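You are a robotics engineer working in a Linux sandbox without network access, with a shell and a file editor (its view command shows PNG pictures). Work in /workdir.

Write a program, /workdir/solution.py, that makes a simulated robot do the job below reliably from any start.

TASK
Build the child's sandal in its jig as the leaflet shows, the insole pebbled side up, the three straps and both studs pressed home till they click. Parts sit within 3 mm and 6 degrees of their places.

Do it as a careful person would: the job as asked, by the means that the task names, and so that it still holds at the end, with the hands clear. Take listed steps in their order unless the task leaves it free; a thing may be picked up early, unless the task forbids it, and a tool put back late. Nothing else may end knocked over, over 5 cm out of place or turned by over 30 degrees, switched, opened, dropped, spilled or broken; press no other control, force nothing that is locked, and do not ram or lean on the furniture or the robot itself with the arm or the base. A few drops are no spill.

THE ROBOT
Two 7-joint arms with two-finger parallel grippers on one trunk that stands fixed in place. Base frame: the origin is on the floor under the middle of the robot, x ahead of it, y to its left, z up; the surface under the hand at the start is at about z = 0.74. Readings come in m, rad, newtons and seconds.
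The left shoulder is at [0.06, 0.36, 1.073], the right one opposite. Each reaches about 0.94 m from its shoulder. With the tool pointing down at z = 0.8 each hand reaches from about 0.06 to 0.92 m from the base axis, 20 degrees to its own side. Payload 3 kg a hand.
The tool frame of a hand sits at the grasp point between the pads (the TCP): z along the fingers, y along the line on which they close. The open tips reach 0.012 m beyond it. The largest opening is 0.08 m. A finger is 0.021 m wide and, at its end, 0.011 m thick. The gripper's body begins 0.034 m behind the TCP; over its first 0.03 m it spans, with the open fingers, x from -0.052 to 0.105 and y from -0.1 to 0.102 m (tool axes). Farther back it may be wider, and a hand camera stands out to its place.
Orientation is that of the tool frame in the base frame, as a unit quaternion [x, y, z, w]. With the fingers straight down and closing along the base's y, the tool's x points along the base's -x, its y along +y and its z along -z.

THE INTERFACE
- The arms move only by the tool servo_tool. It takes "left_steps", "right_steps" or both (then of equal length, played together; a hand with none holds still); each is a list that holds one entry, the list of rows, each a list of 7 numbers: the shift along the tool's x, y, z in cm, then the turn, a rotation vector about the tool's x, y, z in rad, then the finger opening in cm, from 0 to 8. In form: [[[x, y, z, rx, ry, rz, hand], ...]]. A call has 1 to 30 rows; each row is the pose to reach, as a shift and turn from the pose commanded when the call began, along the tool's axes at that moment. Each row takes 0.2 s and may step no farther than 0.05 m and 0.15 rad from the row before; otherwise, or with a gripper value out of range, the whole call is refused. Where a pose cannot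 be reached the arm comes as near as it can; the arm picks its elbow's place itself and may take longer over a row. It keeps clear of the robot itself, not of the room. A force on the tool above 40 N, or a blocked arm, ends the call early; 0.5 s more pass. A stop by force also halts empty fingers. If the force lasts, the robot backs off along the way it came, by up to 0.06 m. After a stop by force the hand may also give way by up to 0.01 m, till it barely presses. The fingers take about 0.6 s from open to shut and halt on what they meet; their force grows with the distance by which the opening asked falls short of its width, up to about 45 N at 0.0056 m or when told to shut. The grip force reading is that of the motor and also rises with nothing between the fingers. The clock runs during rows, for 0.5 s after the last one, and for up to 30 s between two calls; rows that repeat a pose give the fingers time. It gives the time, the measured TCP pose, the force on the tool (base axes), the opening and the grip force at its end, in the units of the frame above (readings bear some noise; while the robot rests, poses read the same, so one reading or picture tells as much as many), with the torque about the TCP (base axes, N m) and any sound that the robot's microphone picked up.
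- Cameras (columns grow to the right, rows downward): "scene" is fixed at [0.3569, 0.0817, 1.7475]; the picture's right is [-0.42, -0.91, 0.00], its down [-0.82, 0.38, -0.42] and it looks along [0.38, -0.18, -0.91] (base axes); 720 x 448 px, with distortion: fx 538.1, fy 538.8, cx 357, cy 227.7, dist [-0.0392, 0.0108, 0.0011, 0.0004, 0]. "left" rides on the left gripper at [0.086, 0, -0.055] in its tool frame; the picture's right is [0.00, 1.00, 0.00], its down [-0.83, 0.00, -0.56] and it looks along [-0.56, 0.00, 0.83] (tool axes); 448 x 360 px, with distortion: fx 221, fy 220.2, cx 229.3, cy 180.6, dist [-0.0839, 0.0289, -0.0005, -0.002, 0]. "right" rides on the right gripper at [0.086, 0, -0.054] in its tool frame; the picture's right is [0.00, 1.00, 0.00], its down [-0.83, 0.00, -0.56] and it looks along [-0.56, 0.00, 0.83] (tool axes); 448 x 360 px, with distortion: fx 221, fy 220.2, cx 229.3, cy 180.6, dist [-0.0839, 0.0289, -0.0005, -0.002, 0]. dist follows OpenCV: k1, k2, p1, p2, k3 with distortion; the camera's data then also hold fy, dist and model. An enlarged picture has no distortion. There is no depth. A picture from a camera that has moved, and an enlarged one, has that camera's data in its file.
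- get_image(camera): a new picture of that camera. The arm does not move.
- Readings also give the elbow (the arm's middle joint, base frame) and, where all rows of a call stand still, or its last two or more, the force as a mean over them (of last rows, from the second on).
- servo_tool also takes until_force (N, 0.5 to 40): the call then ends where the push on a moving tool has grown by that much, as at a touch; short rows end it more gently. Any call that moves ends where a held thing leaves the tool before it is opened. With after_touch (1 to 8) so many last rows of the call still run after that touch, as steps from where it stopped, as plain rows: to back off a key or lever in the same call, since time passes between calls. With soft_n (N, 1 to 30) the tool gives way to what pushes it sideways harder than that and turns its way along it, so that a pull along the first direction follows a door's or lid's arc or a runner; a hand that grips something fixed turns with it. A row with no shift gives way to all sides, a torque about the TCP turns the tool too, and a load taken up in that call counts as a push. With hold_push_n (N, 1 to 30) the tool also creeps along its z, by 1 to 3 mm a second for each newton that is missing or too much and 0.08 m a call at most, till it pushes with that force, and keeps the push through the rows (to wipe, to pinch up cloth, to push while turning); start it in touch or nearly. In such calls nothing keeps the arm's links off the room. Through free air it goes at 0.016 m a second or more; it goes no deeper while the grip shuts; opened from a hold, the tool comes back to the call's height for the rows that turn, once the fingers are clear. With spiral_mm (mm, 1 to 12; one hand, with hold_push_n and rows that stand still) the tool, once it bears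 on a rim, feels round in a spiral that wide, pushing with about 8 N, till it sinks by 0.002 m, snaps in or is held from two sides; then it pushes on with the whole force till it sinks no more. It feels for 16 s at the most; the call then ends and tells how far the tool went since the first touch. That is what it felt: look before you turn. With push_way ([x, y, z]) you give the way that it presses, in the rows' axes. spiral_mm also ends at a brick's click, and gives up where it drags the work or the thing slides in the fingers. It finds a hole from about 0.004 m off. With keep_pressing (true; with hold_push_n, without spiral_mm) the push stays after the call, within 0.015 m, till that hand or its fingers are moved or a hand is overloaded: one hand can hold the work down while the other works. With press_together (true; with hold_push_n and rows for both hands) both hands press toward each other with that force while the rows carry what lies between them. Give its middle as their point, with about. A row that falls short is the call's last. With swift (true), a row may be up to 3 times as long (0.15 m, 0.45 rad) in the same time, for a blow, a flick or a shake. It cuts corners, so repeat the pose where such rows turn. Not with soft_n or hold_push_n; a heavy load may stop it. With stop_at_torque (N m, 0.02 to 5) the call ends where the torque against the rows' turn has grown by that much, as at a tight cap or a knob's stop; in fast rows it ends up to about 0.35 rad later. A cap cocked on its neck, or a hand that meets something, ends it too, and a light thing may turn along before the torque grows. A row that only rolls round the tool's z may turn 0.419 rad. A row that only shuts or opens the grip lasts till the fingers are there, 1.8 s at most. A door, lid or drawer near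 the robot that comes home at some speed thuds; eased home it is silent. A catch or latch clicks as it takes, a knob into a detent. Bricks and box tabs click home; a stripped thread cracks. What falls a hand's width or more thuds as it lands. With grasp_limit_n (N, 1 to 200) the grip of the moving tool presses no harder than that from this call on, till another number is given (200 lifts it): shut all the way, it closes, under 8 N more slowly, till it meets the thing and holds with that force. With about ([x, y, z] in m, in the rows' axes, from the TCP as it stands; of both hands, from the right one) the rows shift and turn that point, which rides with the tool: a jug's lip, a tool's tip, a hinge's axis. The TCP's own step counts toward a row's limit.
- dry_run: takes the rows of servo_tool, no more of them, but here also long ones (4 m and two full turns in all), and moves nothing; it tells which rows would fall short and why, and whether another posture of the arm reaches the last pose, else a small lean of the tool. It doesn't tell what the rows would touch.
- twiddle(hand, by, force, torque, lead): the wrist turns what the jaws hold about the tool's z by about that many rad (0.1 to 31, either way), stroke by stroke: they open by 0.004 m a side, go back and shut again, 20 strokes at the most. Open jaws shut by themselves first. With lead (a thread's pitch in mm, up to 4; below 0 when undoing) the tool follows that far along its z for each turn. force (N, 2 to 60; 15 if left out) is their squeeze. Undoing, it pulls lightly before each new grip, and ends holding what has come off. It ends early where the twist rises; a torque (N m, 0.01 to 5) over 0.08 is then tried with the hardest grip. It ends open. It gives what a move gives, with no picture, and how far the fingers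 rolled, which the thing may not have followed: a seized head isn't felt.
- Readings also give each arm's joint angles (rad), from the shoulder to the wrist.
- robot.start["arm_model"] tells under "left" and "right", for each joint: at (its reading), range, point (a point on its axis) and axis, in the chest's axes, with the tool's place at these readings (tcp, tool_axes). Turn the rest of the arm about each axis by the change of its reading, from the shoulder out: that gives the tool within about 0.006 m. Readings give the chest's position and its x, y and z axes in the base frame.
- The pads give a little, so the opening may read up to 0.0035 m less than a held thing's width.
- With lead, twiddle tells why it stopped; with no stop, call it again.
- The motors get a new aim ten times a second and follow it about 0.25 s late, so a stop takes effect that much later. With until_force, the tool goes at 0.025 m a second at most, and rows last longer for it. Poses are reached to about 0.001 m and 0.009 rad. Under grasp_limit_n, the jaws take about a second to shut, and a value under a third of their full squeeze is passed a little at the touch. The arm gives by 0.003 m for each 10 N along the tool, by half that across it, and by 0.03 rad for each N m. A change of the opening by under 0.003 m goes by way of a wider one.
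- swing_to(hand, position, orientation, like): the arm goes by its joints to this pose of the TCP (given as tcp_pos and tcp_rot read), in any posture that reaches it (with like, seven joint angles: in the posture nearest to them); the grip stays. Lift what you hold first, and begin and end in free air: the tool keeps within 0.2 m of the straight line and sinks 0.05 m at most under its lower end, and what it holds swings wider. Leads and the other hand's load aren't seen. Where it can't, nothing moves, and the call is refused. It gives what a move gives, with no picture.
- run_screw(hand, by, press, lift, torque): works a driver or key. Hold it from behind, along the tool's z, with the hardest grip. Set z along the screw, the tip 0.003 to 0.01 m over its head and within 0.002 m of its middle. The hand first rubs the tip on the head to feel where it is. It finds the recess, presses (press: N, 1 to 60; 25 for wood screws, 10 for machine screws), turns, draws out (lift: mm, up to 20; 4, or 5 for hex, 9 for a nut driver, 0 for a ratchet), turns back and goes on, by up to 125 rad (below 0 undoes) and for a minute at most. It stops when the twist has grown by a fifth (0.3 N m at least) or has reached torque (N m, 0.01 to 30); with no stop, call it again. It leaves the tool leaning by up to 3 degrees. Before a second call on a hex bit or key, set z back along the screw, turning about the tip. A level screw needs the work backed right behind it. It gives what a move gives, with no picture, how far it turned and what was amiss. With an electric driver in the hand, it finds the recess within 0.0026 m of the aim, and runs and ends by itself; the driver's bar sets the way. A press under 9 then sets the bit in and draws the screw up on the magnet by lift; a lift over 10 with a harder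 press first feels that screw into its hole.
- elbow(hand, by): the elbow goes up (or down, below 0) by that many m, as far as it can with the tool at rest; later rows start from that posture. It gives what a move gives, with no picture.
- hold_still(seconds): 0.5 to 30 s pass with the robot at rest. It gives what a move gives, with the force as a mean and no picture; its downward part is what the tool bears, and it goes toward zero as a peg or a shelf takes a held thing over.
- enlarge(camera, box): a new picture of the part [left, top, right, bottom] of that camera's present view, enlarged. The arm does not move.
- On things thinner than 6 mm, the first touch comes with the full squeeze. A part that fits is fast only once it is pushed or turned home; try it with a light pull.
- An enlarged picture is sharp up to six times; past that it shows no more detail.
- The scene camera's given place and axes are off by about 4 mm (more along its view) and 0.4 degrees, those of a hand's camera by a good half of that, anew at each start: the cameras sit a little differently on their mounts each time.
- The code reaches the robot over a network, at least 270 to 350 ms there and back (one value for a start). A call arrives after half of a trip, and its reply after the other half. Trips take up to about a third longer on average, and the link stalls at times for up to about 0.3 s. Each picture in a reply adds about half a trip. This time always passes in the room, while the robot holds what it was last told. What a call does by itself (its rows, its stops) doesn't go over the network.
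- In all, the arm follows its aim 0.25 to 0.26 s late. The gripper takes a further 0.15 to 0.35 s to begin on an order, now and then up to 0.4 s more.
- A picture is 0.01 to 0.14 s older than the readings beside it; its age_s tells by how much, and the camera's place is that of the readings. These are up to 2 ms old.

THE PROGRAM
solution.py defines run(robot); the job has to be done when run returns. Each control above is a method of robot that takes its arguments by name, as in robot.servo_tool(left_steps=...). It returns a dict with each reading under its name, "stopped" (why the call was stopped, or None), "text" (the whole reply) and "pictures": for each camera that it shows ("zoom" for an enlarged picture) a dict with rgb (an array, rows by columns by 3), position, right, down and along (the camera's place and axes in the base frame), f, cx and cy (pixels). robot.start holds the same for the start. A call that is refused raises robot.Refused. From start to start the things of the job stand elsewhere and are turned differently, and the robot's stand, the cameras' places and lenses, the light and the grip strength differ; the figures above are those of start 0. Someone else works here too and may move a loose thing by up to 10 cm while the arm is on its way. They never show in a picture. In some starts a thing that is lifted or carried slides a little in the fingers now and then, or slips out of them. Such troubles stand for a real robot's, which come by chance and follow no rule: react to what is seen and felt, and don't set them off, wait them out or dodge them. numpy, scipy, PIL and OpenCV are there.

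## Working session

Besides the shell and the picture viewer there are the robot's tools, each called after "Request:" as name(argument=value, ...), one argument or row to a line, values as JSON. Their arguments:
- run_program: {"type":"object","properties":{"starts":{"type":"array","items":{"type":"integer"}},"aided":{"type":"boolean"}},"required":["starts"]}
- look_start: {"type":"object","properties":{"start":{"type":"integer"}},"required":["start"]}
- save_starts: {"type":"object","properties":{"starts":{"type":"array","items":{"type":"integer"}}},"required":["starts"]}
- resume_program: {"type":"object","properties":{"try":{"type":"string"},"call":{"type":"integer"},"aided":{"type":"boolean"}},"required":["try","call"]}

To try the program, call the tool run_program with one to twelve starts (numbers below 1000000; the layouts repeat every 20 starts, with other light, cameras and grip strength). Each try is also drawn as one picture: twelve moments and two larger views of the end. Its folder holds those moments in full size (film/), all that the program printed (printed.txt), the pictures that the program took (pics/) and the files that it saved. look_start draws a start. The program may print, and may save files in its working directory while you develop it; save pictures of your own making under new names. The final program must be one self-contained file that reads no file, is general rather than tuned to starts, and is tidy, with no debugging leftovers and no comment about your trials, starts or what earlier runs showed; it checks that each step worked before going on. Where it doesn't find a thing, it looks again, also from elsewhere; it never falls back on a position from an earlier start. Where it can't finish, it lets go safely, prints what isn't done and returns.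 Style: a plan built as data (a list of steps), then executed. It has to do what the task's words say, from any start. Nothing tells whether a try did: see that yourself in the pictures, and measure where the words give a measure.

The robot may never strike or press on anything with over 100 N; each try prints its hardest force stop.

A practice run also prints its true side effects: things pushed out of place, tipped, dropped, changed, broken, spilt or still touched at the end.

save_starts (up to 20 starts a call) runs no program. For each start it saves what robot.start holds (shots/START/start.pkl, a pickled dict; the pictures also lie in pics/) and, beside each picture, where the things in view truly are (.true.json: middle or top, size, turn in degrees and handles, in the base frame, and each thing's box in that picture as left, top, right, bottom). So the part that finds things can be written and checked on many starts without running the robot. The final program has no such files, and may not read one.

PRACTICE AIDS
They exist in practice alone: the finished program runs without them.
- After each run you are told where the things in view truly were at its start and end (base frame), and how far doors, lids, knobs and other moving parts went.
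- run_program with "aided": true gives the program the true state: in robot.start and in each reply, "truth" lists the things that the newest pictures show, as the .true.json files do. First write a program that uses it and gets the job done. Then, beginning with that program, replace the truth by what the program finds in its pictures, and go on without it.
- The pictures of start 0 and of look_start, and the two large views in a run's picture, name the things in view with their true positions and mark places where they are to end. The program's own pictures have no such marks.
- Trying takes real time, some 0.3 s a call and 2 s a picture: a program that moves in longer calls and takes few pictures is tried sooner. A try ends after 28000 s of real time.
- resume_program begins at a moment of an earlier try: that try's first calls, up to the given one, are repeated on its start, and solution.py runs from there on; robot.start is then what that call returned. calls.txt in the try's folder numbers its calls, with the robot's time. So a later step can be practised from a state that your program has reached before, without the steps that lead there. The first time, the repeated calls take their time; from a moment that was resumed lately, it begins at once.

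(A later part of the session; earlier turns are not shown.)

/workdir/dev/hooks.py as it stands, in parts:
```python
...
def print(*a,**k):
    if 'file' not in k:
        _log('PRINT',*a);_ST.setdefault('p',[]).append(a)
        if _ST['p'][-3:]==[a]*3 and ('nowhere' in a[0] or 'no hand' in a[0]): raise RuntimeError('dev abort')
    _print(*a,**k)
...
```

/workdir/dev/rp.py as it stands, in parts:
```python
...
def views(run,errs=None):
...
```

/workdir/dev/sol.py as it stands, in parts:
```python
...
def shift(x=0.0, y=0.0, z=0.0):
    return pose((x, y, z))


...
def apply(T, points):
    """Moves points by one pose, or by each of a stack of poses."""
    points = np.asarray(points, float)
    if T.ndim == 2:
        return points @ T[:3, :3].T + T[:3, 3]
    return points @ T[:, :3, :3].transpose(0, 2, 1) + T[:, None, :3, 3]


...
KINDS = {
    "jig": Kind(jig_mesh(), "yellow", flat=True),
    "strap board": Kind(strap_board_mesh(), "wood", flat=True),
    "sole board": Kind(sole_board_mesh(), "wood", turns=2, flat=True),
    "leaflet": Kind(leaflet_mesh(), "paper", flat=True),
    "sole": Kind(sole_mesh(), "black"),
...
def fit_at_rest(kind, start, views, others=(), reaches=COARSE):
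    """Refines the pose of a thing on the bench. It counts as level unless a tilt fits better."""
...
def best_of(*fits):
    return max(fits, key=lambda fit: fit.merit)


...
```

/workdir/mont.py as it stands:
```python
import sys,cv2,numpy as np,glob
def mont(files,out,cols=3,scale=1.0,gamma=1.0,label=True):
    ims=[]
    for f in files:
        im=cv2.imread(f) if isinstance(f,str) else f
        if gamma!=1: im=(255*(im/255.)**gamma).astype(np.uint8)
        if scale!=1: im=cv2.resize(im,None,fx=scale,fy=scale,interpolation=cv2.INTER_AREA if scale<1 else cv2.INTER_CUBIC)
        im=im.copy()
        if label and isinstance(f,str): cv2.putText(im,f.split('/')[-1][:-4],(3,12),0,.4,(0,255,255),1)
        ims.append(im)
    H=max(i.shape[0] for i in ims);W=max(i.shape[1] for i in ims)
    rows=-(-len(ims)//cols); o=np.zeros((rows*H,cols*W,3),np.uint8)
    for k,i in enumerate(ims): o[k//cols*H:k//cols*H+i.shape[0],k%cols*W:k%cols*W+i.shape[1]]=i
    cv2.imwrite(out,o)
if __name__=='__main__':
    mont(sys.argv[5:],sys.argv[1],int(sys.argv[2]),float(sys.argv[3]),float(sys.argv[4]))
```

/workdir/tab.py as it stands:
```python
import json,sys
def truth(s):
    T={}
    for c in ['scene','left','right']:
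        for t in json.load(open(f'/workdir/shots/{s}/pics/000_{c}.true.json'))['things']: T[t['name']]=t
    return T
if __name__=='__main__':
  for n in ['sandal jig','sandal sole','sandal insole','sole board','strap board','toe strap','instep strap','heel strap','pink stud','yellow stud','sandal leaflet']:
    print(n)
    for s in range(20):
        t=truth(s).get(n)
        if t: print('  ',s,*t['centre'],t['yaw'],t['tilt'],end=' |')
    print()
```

```bash
cd /workdir/dev; export OMP_NUM_THREADS=1 OPENBLAS_NUM_THREADS=1; cat > lf.py <<'E'
from load import *
from rp import *
import re
T=pickle.load(open('leaf.pkl','rb'));K=KINDS['leaflet'];out={}
def err(s,at):
    t=T[s%20];c=apply(at,K.mesh.centre);return (round(c[0]-1000*t['centre'][0]),round(c[1]-1000*t['centre'][1]),round(np.degrees(np.arctan2(at[1,0],at[0,0]))-t['yaw']-90,1))
for d in sorted(glob.glob('/workdir/runs/034_start*')+glob.glob('/workdir/runs/02[678]_start*')):
    run=os.path.basename(d);s=int(run.split('start')[1])
    try:
        V,c=views(run);n0,_,pl=pickle.load(open(d+'/meas.pkl','rb'))
    except Exception as e: print(run,e);continue
    n=int([l for l in open(d+'/dev.txt') if '] sight sole' in l][0][1:].split()[0])
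    ks=[k for k in V if k<=n];first=[V[k] for k in ks[:2]];sv=[V[k] for k in ks[-8:]]
    pickle.dump((s,first,sv,pl),open(f'/tmp/lf_{run}.pkl','wb'))
    a=fit_at_rest(K,pl['leaflet'],first+sv)
    print(run,err(s,pl['leaflet']),err(s,a.pose),round(a.grade,2),flush=True)
E
timeout 550 python3 lf.py
```

```text
026_start20 (6, 5, np.float64(-0.4)) (4, 0, np.float64(-0.4)) 0.23
026_start21 (3, 1, np.float64(-0.6)) (5, 1, np.float64(-0.4)) 0.25
026_start22 (4, -1, np.float64(0.6)) (5, -1, np.float64(-0.2)) 0.3
026_start23 (6, 33, np.float64(-0.5)) (4, 21, np.float64(-0.8)) 0.12
026_start24 (5, -2, np.float64(0.4)) (4, 1, np.float64(0.1)) 0.27
026_start25 (7, 0, np.float64(0.1)) (4, 0, np.float64(-0.3)) 0.19
026_start26 (9, 1, np.float64(-0.4)) (1, 0, np.float64(-0.1)) 0.19
026_start27 (6, -1, np.float64(-0.0)) (5, 0, np.float64(-0.5)) 0.27
026_start28 (1, -3, np.float64(-0.0)) (0, 0, np.float64(0.1)) 0.19
026_start29 (4, 24, np.float64(-0.7)) (5, 1, np.float64(-0.9)) 0.28
027_start30 (-1, -1, np.float64(1.0)) (4, -1, np.float64(0.4)) 0.24
027_start31 (-4, 0, np.float64(-0.5)) (4, 0, np.float64(-0.4)) 0.35
027_start32 (3, -3, np.float64(-0.3)) (1, -1, np.float64(-0.6)) 0.15
027_start33 (4, -4, np.float64(0.2)) (3, 0, np.float64(0.2)) 0.32
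027_start34 (3, 2, np.float64(0.4)) (3, 0, np.float64(-0.0)) 0.2
027_start35 (4, -1, np.float64(0.5)) (5, 0, np.float64(-0.1)) 0.34
027_start36 (5, -2, np.float64(-0.5)) (6, -1, np.float64(-0.7)) 0.26
027_start37 (4, 2, np.float64(-0.1)) (6, 1, np.float64(-0.2)) 0.27
027_start38 (6, -2, np.float64(-1.9)) (6, 0, np.float64(-0.1)) 0.34
027_start39 (5, -4, np.float64(0.0)) (4, -1, np.float64(-0.5)) 0.39
027_start40 (8, 1, np.float64(-0.8)) (4, -1, np.float64(-0.5)) 0.27
028_start41 (4, -1, np.float64(-0.1)) (4, 0, np.float64(-0.5)) 0.34
028_start42 (2, 0, np.float64(0.5)) (5, -1, np.float64(0.1)) 0.4
028_start43 (1, 1, np.float64(-0.3)) (2, 0, np.float64(-0.7)) 0.19
028_start44 (4, 0, np.float64(0.4)) (4, 0, np.float64(0.0)) 0.28
028_start45 (4, 23, np.float64(-0.2)) (3, 0, np.float64(-0.3)) 0.13
028_start46 (3, -10, np.float64(0.1)) (1, -1, np.float64(-0.1)) 0.18
028_start47 (2, -1, np.float64(0.1)) (4, 0, np.float64(-0.6)) 0.36
028_start48 (6, 1, np.float64(0.8)) (0, 0, np.float64(0.0)) 0.2
028_start49 (8, 0, np.float64(-0.6)) (5, 2, np.float64(-0.6)) 0.32
028_start50 (-2, -6, np.float64(0.7)) (3, -1, np.float64(0.4)) 0.28
028_start51 (7, -5, np.float64(-0.3)) (5, -1, np.float64(-0.4)) 0.33
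028_start60 (1, -2, np.float64(-0.7)) (4, 0, np.float64(-0.4)) 0.39
034_start62 (3, 1, np.float64(0.7)) (6, -1, np.float64(0.0)) 0.25
034_start63 (2, -1, np.float64(-0.4)) (1, 1, np.float64(-0.4)) 0.18
034_start64 (6, -1, np.float64(0.5)) (4, 0, np.float64(0.3)) 0.29
034_start65 (4, -4, np.float64(-0.3)) (3, -1, np.float64(-0.3)) 0.2
034_start66 (13, 0, np.float64(0.4)) (2, -1, np.float64(-0.1)) 0.15
034_start67 (1, 1, np.float64(-0.0)) (4, 1, np.float64(-0.7)) 0.24
034_start68 (-1, -1, np.float64(0.4)) (1, 0, np.float64(0.0)) 0.26
034_start69 (5, 2, np.float64(-0.8)) (3, 1, np.float64(-0.8)) 0.25
034_start70 (0, 16, np.float64(0.9)) (4, -2, np.float64(0.0)) 0.25
034_start73 (13, -1, np.float64(3.4)) (4, 0, np.float64(0.1)) 0.23
```

```bash
cd /workdir/dev; export OMP_NUM_THREADS=1 OPENBLAS_NUM_THREADS=1; cat > lf2.py <<'E'
exec(open('lf.py').read().split('for d in sorted')[0])
for f in sorted(glob.glob('/tmp/lf_*.pkl')):
    s,first,sv,pl=pickle.load(open(f,'rb'));t=time.process_time()
    a=best_of(*(fit_at_rest(K,shift(y=y)@pl['leaflet'],sv) for y in (0,-25,25)))
    print(s,*map(float,err(s,a.pose)),round(a.grade,2),sum(g is not None for g in a.grades),round(time.process_time()-t,1),end=' | ',flush=True)
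E
timeout 550 python3 lf2.py
```

```text
20 4.0 0.0 -0.5 0.2 7 1.4 | 21 5.0 1.0 -0.4 0.21 6 1.1 | 22 5.0 -1.0 -0.2 0.29 5 1.2 | 23 1.0 0.0 -0.5 0.1 4 1.2 | 24 4.0 1.0 0.1 0.24 6 1.2 | 25 3.0 0.0 -0.3 0.19 6 1.2 | 26 1.0 0.0 -0.1 0.15 4 1.3 | 27 5.0 0.0 -0.7 0.24 6 1.2 | 28 0.0 0.0 0.1 0.21 3 1.2 | 29 5.0 1.0 -1.0 0.25 5 1.1 | 30 3.0 -1.0 0.4 0.22 6 1.3 | 31 4.0 0.0 -0.4 0.35 4 1.2 | 32 1.0 -1.0 -0.6 0.11 4 1.3 | 33 3.0 1.0 0.2 0.27 5 1.2 | 34 3.0 0.0 -0.0 0.18 4 1.3 | 35 5.0 0.0 -0.2 0.3 5 1.3 | 36 6.0 -1.0 -0.7 0.23 5 1.3 | 37 6.0 1.0 -0.2 0.24 7 1.3 | 38 6.0 0.0 -0.2 0.33 4 1.2 | 39 4.0 0.0 -0.5 0.37 5 1.3 | 40 4.0 -1.0 -0.5 0.25 6 1.3 | 41 4.0 0.0 -0.5 0.33 6 1.1 | 42 5.0 -1.0 0.1 0.38 5 1.3 | 43 2.0 1.0 -0.7 0.14 4 1.2 | 44 4.0 0.0 0.0 0.25 6 1.3 | 45 3.0 0.0 -0.3 0.13 6 1.2 | 46 1.0 0.0 -0.1 0.16 4 1.2 | 47 4.0 0.0 -0.6 0.31 6 1.2 | 48 0.0 0.0 0.0 0.19 4 1.3 | 49 5.0 2.0 -0.6 0.29 5 1.1 | 50 3.0 0.0 0.4 0.24 6 1.7 | 51 5.0 -1.0 -0.5 0.29 4 1.8 | 60 4.0 0.0 -0.4 0.37 6 1.6 | 62 6.0 -1.0 -0.0 0.21 5 1.4 | 63 1.0 2.0 -0.4 0.16 4 1.3 | 64 4.0 0.0 0.2 0.27 5 1.2 | 65 3.0 0.0 -0.2 0.18 6 1.2 | 66 2.0 -1.0 -0.1 0.11 4 1.4 | 67 5.0 1.0 -0.8 0.19 6 1.6 | 68 1.0 0.0 0.0 0.27 3 1.5 | 69 3.0 1.0 -0.8 0.24 5 1.3 | 70 4.0 -1.0 0.0 0.21 6 1.3 | 73 4.0 0.0 0.0 0.17 5 1.3 | 
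```

```bash
cd /workdir; ls; ls src dev; grep -n "def survey" -A45 src/60_bench.py
```

```text
dev
dev.txt
mk.sh
mont.py
pics
runs
sheet.py
shots
solution.py
src
start0
tab.py
dev:
bad.pkl
bad2.pkl
bad3.pkl
c1.py
c2.py
c3.py
c4.py
c5.pkl
c5.py
c6.py
cal_r.py
calls.py
chk.py
col.py
col2.py
colours.pkl
corr_l2.npy
corr_r2.npy
drops.pkl
e1.py
e2.py
e3.py
e4.py
e5.py
ed.py
f3.py
f4.py
f4b.py
f5.py
final_029.py
fit.py
g1.py
g2.py
g3.py
g4.py
g5.py
g6.py
g7.py
g8.py
hooks.py
kin.py
leaf.pkl
lf.py
lf2.py
lg.sh
lib0.py
load.py
m1.py
m2.py
m3.py
m4.py
m5.py
m6.py
mc.py
mc0.txt
mc1.txt
mc2.py
mc3.py
mem.py
p1.py
p2.py
p3.py
q1.py
q2.py
r1.py
r2.py
r3.py
r4.py
r53.py
r53b.py
r71.py
rel.py
res0.pkl
res1.pkl
rp.py
s1.py
shapes.py
sol.py
src_bak_023
src_bak_025
src_bak_027
src_bak_029
sub.py
sum.sh
sv.py
sv2.py
t1.py
t2.py
t3.py
t4.py
t5.py
t6.py
t7.py
t8.py
t9.py
ts.py
ts2.py
ts3.py
ts4.py
unused.py
v1.py
vw.py
x1.py
x2.py
x3.pkl
x4.pkl
x4b.pkl
x_drop.py
x_lift.py
x_open.py
x_side.py

src:
10_geometry.py
20_shapes.py
30_vision.py
40_arms.py
50_planning.py
60_bench.py
70_building.py
80_plan.py
201:    def survey(self):
202-        """Finds the boards and, roughly, every part."""
203-        jig, views, doubtful = self.places["jig"], [], {}
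204-        for area in apply(jig, SURVEY_AREAS)[::-1 if self.active[0].side == "left" else 1]:
205-            views += self.look_twice(area, 230, distance=320)
206-        for name, place in BOARDS.items():
207-            spot = apply(jig, place)
208-            near = sorted(views, key=lambda v: np.linalg.norm(v.project(spot) - v.size / 2))
209-            self.places[name] = recognise(KINDS[name], near[:4], spot).pose
210-        for name in sorted(PARTS, key=lambda name: KINDS[name].colour == "grey"):
211-            fits = self.sightings(name, views)
212-            if fits and fits[0].grade > LIKELY:
213-                self.places[name] = fits[0].pose
214-            if not fits or fits[0].grade < SURE:
215-                doubtful[name] = fits[:4]
216-        self.look_for([name for name, fits in doubtful.items() if not self.confirm(name, fits, [])])
217-
218-    def look_for(self, names):
219-        """Examines things that are not needed yet, so that the hands can keep clear of them."""
220-        for name in names:
221-            try:
222-                self.examine(name)
223-            except Trouble as trouble:
224-                print(f"For now, {trouble}.")
225-
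226-    def measure(self, name, earlier=()):
227-        """Fits a thing to two close pictures of its last known place. Tells whether it is there."""
228-        kind, others = KINDS[name], self.shapes(name)
229-        views = self.look_twice(self.centre(name), kind.mesh.radius + 14, earlier, name=name)
230-        self.latest_views = views
231-        if not views:
232-            return False
233-        fit = fit_at_rest(kind, self.places[name], views, others)
234-        for tumbled in (False, True):
235-            if fit.grade < SURE + 0.15 or not (fit.level or tumbled):
236-                fit = best_of(fit, recognise(kind, views, self.centre(name), others, tumbled))
237-        there = fit.grade >= SURE and self.supported(name, fit.pose, self.relief(name))
238-        if there:
239-            self.places[name] = fit.pose
240-            self.first_seen.setdefault(name, self.centre(name))
241-        return there
242-
243-    def confirm(self, name, fits, rejected):
244-        """Measures a thing at each of the fits in turn, till it is found at one. Adds the places
245-        where it is not to the rejected ones."""
246-        for fit in fits:
```

```bash
cd /workdir; cat src/60_bench.py; cat mk.sh
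```

```text
# ---------------------------------------------------------------- keeping track of the bench

SURE, LIKELY, FAINT = 0.5, 0.25, 0.18
TRAVEL_HEIGHT, CARRY_HEIGHT, CLEARANCE = 85.0, 45.0, 15.0
BENCH_FRONT, BENCH_SIDE = 190.0, 447.0
BOARDS = {"strap board": (0, -220, 0), "sole board": (0, 225, 0)}
CALIBRATION = ((-90, 0, 220, 0), (0, 90, 370, 0), (90, 0, 220, 38), (0, -70, 190, -8),
               (-120, 0, 330, 38))
SURVEY_AREAS = ((-80, -260, 0), (130, -260, 0), (20, 0, 0), (0, 225, 0))
SEARCH_AREAS = ((0, 0, 0), (-80, -260, 0), (130, -260, 0), (0, 225, 0), (0, -450, 0), (-130, 0, 0),
                (200, -380, 0), (150, 330, 0), (-100, 380, 0))
SEARCH_SHIFTS = ((0, 0, 0), (50, 50, 0), (-50, -50, 0))
JIG_ENDS = ((-88, 0, 0), (88, 0, 0))
BARE_PLATE = [(x, y, 0) for x in (-100, -80, -60, 60, 80, 100) for y in (-56, 56)]
PARTS, CLUTTER = tuple(GRASPS), clutter_mesh()


class Bench:
    """Where things are, and the moves and pictures that keep that up to date."""

    def __init__(self, robot):
        readings = dict(robot.start)
        self.hands = [Hand(robot, readings, side) for side in HANDS]
        self.active = list(self.hands)
        self.places, self.first_seen, self.latest_views, self.snags = {}, {}, [], []
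        self.search_shifts = {name: itertools.cycle(SEARCH_SHIFTS) for name in PARTS}

    def shapes(self, *left_out):
        return [(KINDS[name].mesh, at) for name, at in self.places.items() if name not in left_out]

    def relief(self, *left_out):
        clutter = [(CLUTTER, self.places["jig"])] if "jig" in self.places else []
        return Relief(self.shapes(*left_out) + clutter, self.snags)

    def centre(self, name):
        return apply(self.places[name], KINDS[name].mesh.centre)

    # ------------------------------------------------------------ getting about

    def raised(self, hand, tools, relief):
        """The poses, lifted so far that the hand and its load pass over everything."""
        points = np.vstack([BODY_SKIN[::3], finger_points(min(hand.opening, hand.asked), 8)[::5]])
        if hand.load:
            points = np.vstack([points, apply(hand.load.held, hand.load.kind.mesh.cloud[:300])])
        floor = TABLE + (CARRY_HEIGHT if hand.load else TRAVEL_HEIGHT)
        lift = np.maximum(CLEARANCE - relief.headroom(tools, points, 18),
                          floor - apply(tools, points)[..., 2].min(1))
        tools = tools.copy()
        tools[:, 2, 3] += np.maximum(lift, 0)
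        return tools

    def glide(self, hand, target, detour=True):
        """Goes up, and over to the lowest safe point above the target."""
        relief = self.relief()
        start, end = self.raised(hand, np.array([hand.aim, target]), relief)
        postures = hand.arm.solve(np.array([start, end]))[0]
        if np.abs(postures[0] - hand.posture).max() > 0.6:
            postures[0] = hand.posture
        path = hand.arm.forward(np.linspace(*postures, 40))[0]
        extra = max(0, (self.raised(hand, path, relief) - path)[:, 2, 3].max() - 4)
        if extra > 70 and detour:
            self.glide(hand, hand.halfway, False)
            return self.glide(hand, target, False)
        start, high = shift(z=extra) @ start, shift(z=extra) @ end
        if start[2, 3] > hand.aim[2, 3] + 3:
            hand.move(start, step=25)
        if not hand.swing(high, postures[1]):
            if detour:
                self.glide(hand, hand.halfway, False)
                return self.glide(hand, target, False)
            hand.move(*(shift(z=extra + 10) @ path[::3]), high, step=30)
        if extra > 3 and hand.feel(end, 10, 5):
            raise Trouble(f"the {hand.side} hand met something")

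    def travel(self, hand, target):
        """Like glide, once the other hand is out of the way."""
        for other in self.active:
            if other is not hand:
                self.glide(other, other.park)
        self.active = [hand]
        return self.glide(hand, target)

    # ------------------------------------------------------------ looking

    def vantage(self, point, distance, earlier=(), hands=None, name=None, pitches=(0, -20, 35)):
        """Brings a camera to a free, easy place to see a point from, unlike those of the earlier
        views and with the named thing in plain sight. Gives the hand, if one can."""
        relief, choices = self.relief(), []
        marks = apply(self.places[name], KINDS[name].mesh.cloud[:25]) if name else point[None]
        slants = np.array([33, 22, 44, 54])
        for pitch, hand in itertools.product(pitches, hands or self.hands):
            if pitch != pitches[0] and min(choice[0] for choice in choices) < 7:
                break
            mount = hand.camera.stated_mount[:3, 3]
            tools = np.array([pose(point) @ turn(Z, azimuth) @ DOWN @ turn(Y, pitch)
                              @ pose(apply(turn(Y, -slant), -distance * Z) - mount)
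                              for azimuth in range(0, 360, 30) for slant in slants])
            tools = self.raised(hand, tools, relief)
            postures, strain = hand.arm.solve(tools)
            eyes = apply(tools, mount[None])[:, 0]
            cost = strain + 3 * np.linalg.norm(eyes - point, axis=1) / distance
            cost += np.tile(np.abs(slants - pitch - 33) / 12, 12) + 1.5 * (hand not in self.active)
            cost += 0.25 * np.abs(postures - hand.posture).max(1)
            for view in earlier:
                cost += np.clip(90 - angle(tools[:, :3, 1], view.tool[:3, 1]), 0, 90) / 22
            for k in np.argsort(cost)[:12]:
                hidden = np.zeros(len(marks), bool)
                for mesh, at in self.shapes(name) if name else ():
                    hidden |= mesh.hides(apply(inv(at), eyes[k]), apply(inv(at), marks), 1.5)
                choices.append((cost[k] + 5 * hidden.mean(), hand, tools[k]))
        cost, hand, tool = min(choices, key=lambda choice: choice[0])
        if not np.isfinite(cost):
            return None
        self.travel(hand, tool)
        if hand.asked < 70:
            hand.set_fingers(80)
        return hand

    def look_twice(self, point, radius, earlier=(), name=None, distance=None):
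        views = list(earlier)
        for _ in range(2):
            hand = self.vantage(point, distance or 160 + radius, views, name=name)
            views += [hand.look(point, radius)] if hand else []
        return views[len(earlier):]

    def supported(self, name, at, relief):
        """Whether a thing at this pose rests on something, and not inside the table."""
        mesh = KINDS[name].mesh
        return (apply(at, mesh.points)[:, 2].min() > TABLE - 3
                and relief.headroom(at[None], np.vstack([mesh.points, mesh.cloud]), 3)[0] < 4)

    def inset(self, points):
        """How far points lie within the front and side edges of the bench."""
        if "jig" not in self.places:
            return np.full(points.shape[:-1], np.inf)
        local = apply(inv(self.places["jig"]), points)
        return np.minimum(local[..., 0] + BENCH_FRONT, BENCH_SIDE - np.abs(local[..., 1]))

    def guesses(self, kind, views, covered, tumbled, rejected):
        """Places where a thing may lie, each with the views that show it, the most likely first."""
        scored = []
        for spot in likely_spots(kind, views, covered, self.inset):
            showing = [view for view in views
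                       if view.inside(view.project(spot), 10) and view.unhidden(spot[None], ())[0]]
            showing = sorted(showing, key=lambda view: pixel_size(view, spot))[:3]
            if showing and all(np.linalg.norm((spot - place)[:2]) > 20 for place in rejected):
                score = silhouette_search(kind, showing, spot, tumbled, 1)[0][0]
                score *= min(1, 0.7 * len(showing)) * (1 if self.inset(spot) > -30 else 0.5)
                scored.append((score, spot, showing))
        return [guess[1:] for guess in sorted(scored, key=lambda guess: -guess[0])]

    def sightings(self, name, views, rejected=()):
        """Fits of a thing at the likely places in the views, the best first."""
        kind, others, relief, fits = KINDS[name], self.shapes(name), self.relief(name), []
        covered = self.shapes(name, *BOARDS) if kind.colour in ("grey", "steel", "black") else []
        searches = [(kind, covered, False), (kind, covered, True)]
        if kind.rim:
            searches.append((kind.rim, self.shapes(name, "jig", "sole", *BOARDS), True))
        for look, hidden, tumbled in searches:
            for spot, showing in self.guesses(look, views, hidden, tumbled, rejected)[:3]:
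                fit = recognise(kind, showing, spot, others, tumbled)
                if self.supported(name, fit.pose, relief):
                    if fit.grade >= SURE and len(showing) > 1:
                        return [fit]
                    fits.append(fit)
        return sorted(fits, key=lambda fit: -fit.grade)

    def find_jig(self):
        """Finds the jig and the leaflet behind it, and measures both cameras' mounts on the jig."""
        jig, views, fits = KINDS["jig"], [], []
        for x, y in ((480, 170), (580, 230), (400, 300)):
            for hand, side in zip(self.hands, (1, -1)):
                self.glide(hand, shift(x, side * y, 1040) @ turn(Z, -15 * side) @ DOWN)
                views.append(hand.look())
            fits = [fit for fit in self.sightings("jig", views) if fit.grade > LIKELY]
            if fits:
                break
        if not fits:
            raise Trouble("the jig is not in sight")
        self.places["jig"] = fits[0].pose
        starts = [shift(*self.centre("jig")[:2] + (x, y), TABLE) @ turn(Z, yaw)
                  for x in (170, 205, 240) for y in (-54, -18, 18, 54) for yaw in (-11, 0, 11)]
        fits = [fit_at_rest(KINDS["leaflet"], at, views) for at in starts]
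        self.places["leaflet"] = best_of(*fits).pose
        for hand in self.hands:
            views = []
            for x, y, distance, pitch in CALIBRATION:
                point = self.centre("jig") + (x, y, 0)
                if self.vantage(point, distance, views[-4:], [hand], pitches=[pitch]):
                    views += [hand.look(end, 50) for end in apply(self.places["jig"], JIG_ENDS)]
            starts = [self.places["jig"] @ turn(Z, a) for a in (0, 180)]
            start = max((fit_at_rest(jig, at, views[2::3]) for at in starts), key=lambda f: f.grade)
            fit = refine(jig, start.pose, views, (), SLIDING, COARSE + FINE[2:], hand.camera)
            if np.median([grade or 0 for grade in fit.grades]) < SURE:
                raise Trouble(f"the {hand.side} camera shows no clear jig")
            self.places["jig"] = fit.pose
            hand.camera.balance(views, apply(fit.pose, BARE_PLATE))

    def survey(self):
        """Finds the boards and, roughly, every part."""
        jig, views, doubtful = self.places["jig"], [], {}
        for area in apply(jig, SURVEY_AREAS)[::-1 if self.active[0].side == "left" else 1]:
            views += self.look_twice(area, 230, distance=320)
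        for name, place in BOARDS.items():
            spot = apply(jig, place)
            near = sorted(views, key=lambda v: np.linalg.norm(v.project(spot) - v.size / 2))
            self.places[name] = recognise(KINDS[name], near[:4], spot).pose
        for name in sorted(PARTS, key=lambda name: KINDS[name].colour == "grey"):
            fits = self.sightings(name, views)
            if fits and fits[0].grade > LIKELY:
                self.places[name] = fits[0].pose
            if not fits or fits[0].grade < SURE:
                doubtful[name] = fits[:4]
        self.look_for([name for name, fits in doubtful.items() if not self.confirm(name, fits, [])])

    def look_for(self, names):
        """Examines things that are not needed yet, so that the hands can keep clear of them."""
        for name in names:
            try:
                self.examine(name)
            except Trouble as trouble:
                print(f"For now, {trouble}.")

    def measure(self, name, earlier=()):
        """Fits a thing to two close pictures of its last known place. Tells whether it is there."""
        kind, others = KINDS[name], self.shapes(name)
        views = self.look_twice(self.centre(name), kind.mesh.radius + 14, earlier, name=name)
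        self.latest_views = views
        if not views:
            return False
        fit = fit_at_rest(kind, self.places[name], views, others)
        for tumbled in (False, True):
            if fit.grade < SURE + 0.15 or not (fit.level or tumbled):
                fit = best_of(fit, recognise(kind, views, self.centre(name), others, tumbled))
        there = fit.grade >= SURE and self.supported(name, fit.pose, self.relief(name))
        if there:
            self.places[name] = fit.pose
            self.first_seen.setdefault(name, self.centre(name))
        return there

    def confirm(self, name, fits, rejected):
        """Measures a thing at each of the fits in turn, till it is found at one. Adds the places
        where it is not to the rejected ones."""
        for fit in fits:
            centre = apply(fit.pose, KINDS[name].mesh.centre)
            if fit.grade > FAINT and all(np.linalg.norm(centre - place) > 10 for place in rejected):
                self.places[name] = fit.pose
                if self.measure(name):
                    return True
                rejected.append(centre)
        self.places.pop(name, None)
        return False

    def examine(self, name):
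        """Measures a thing; if it isn't where it was, searches ever more of the bench for it. A
        repeated search looks from other places."""
        if name in self.places and (self.measure(name) or self.measure(name, self.latest_views)):
            return
        areas = [self.centre(name)] if name in self.places else []
        areas += list(apply(self.places["jig"], SEARCH_AREAS) + next(self.search_shifts[name]))
        rejected = []
        self.places.pop(name, None)
        for area in areas:
            views = self.look_twice(area, 220, distance=300)
            if self.confirm(name, self.sightings(name, views, rejected)[:2], rejected):
                return
        raise Trouble(f"the {name} is nowhere in sight")
#!/bin/bash
cd /workdir; cat src/*.py > solution.py
if [ "$1" != final ]; then cat dev/hooks.py >> solution.py; else sed -i '/^ *self\.note(/d' solution.py; fi
if [ -n "$2" ]; then cat $2 >> solution.py; fi; python3 -c "import solution"
```

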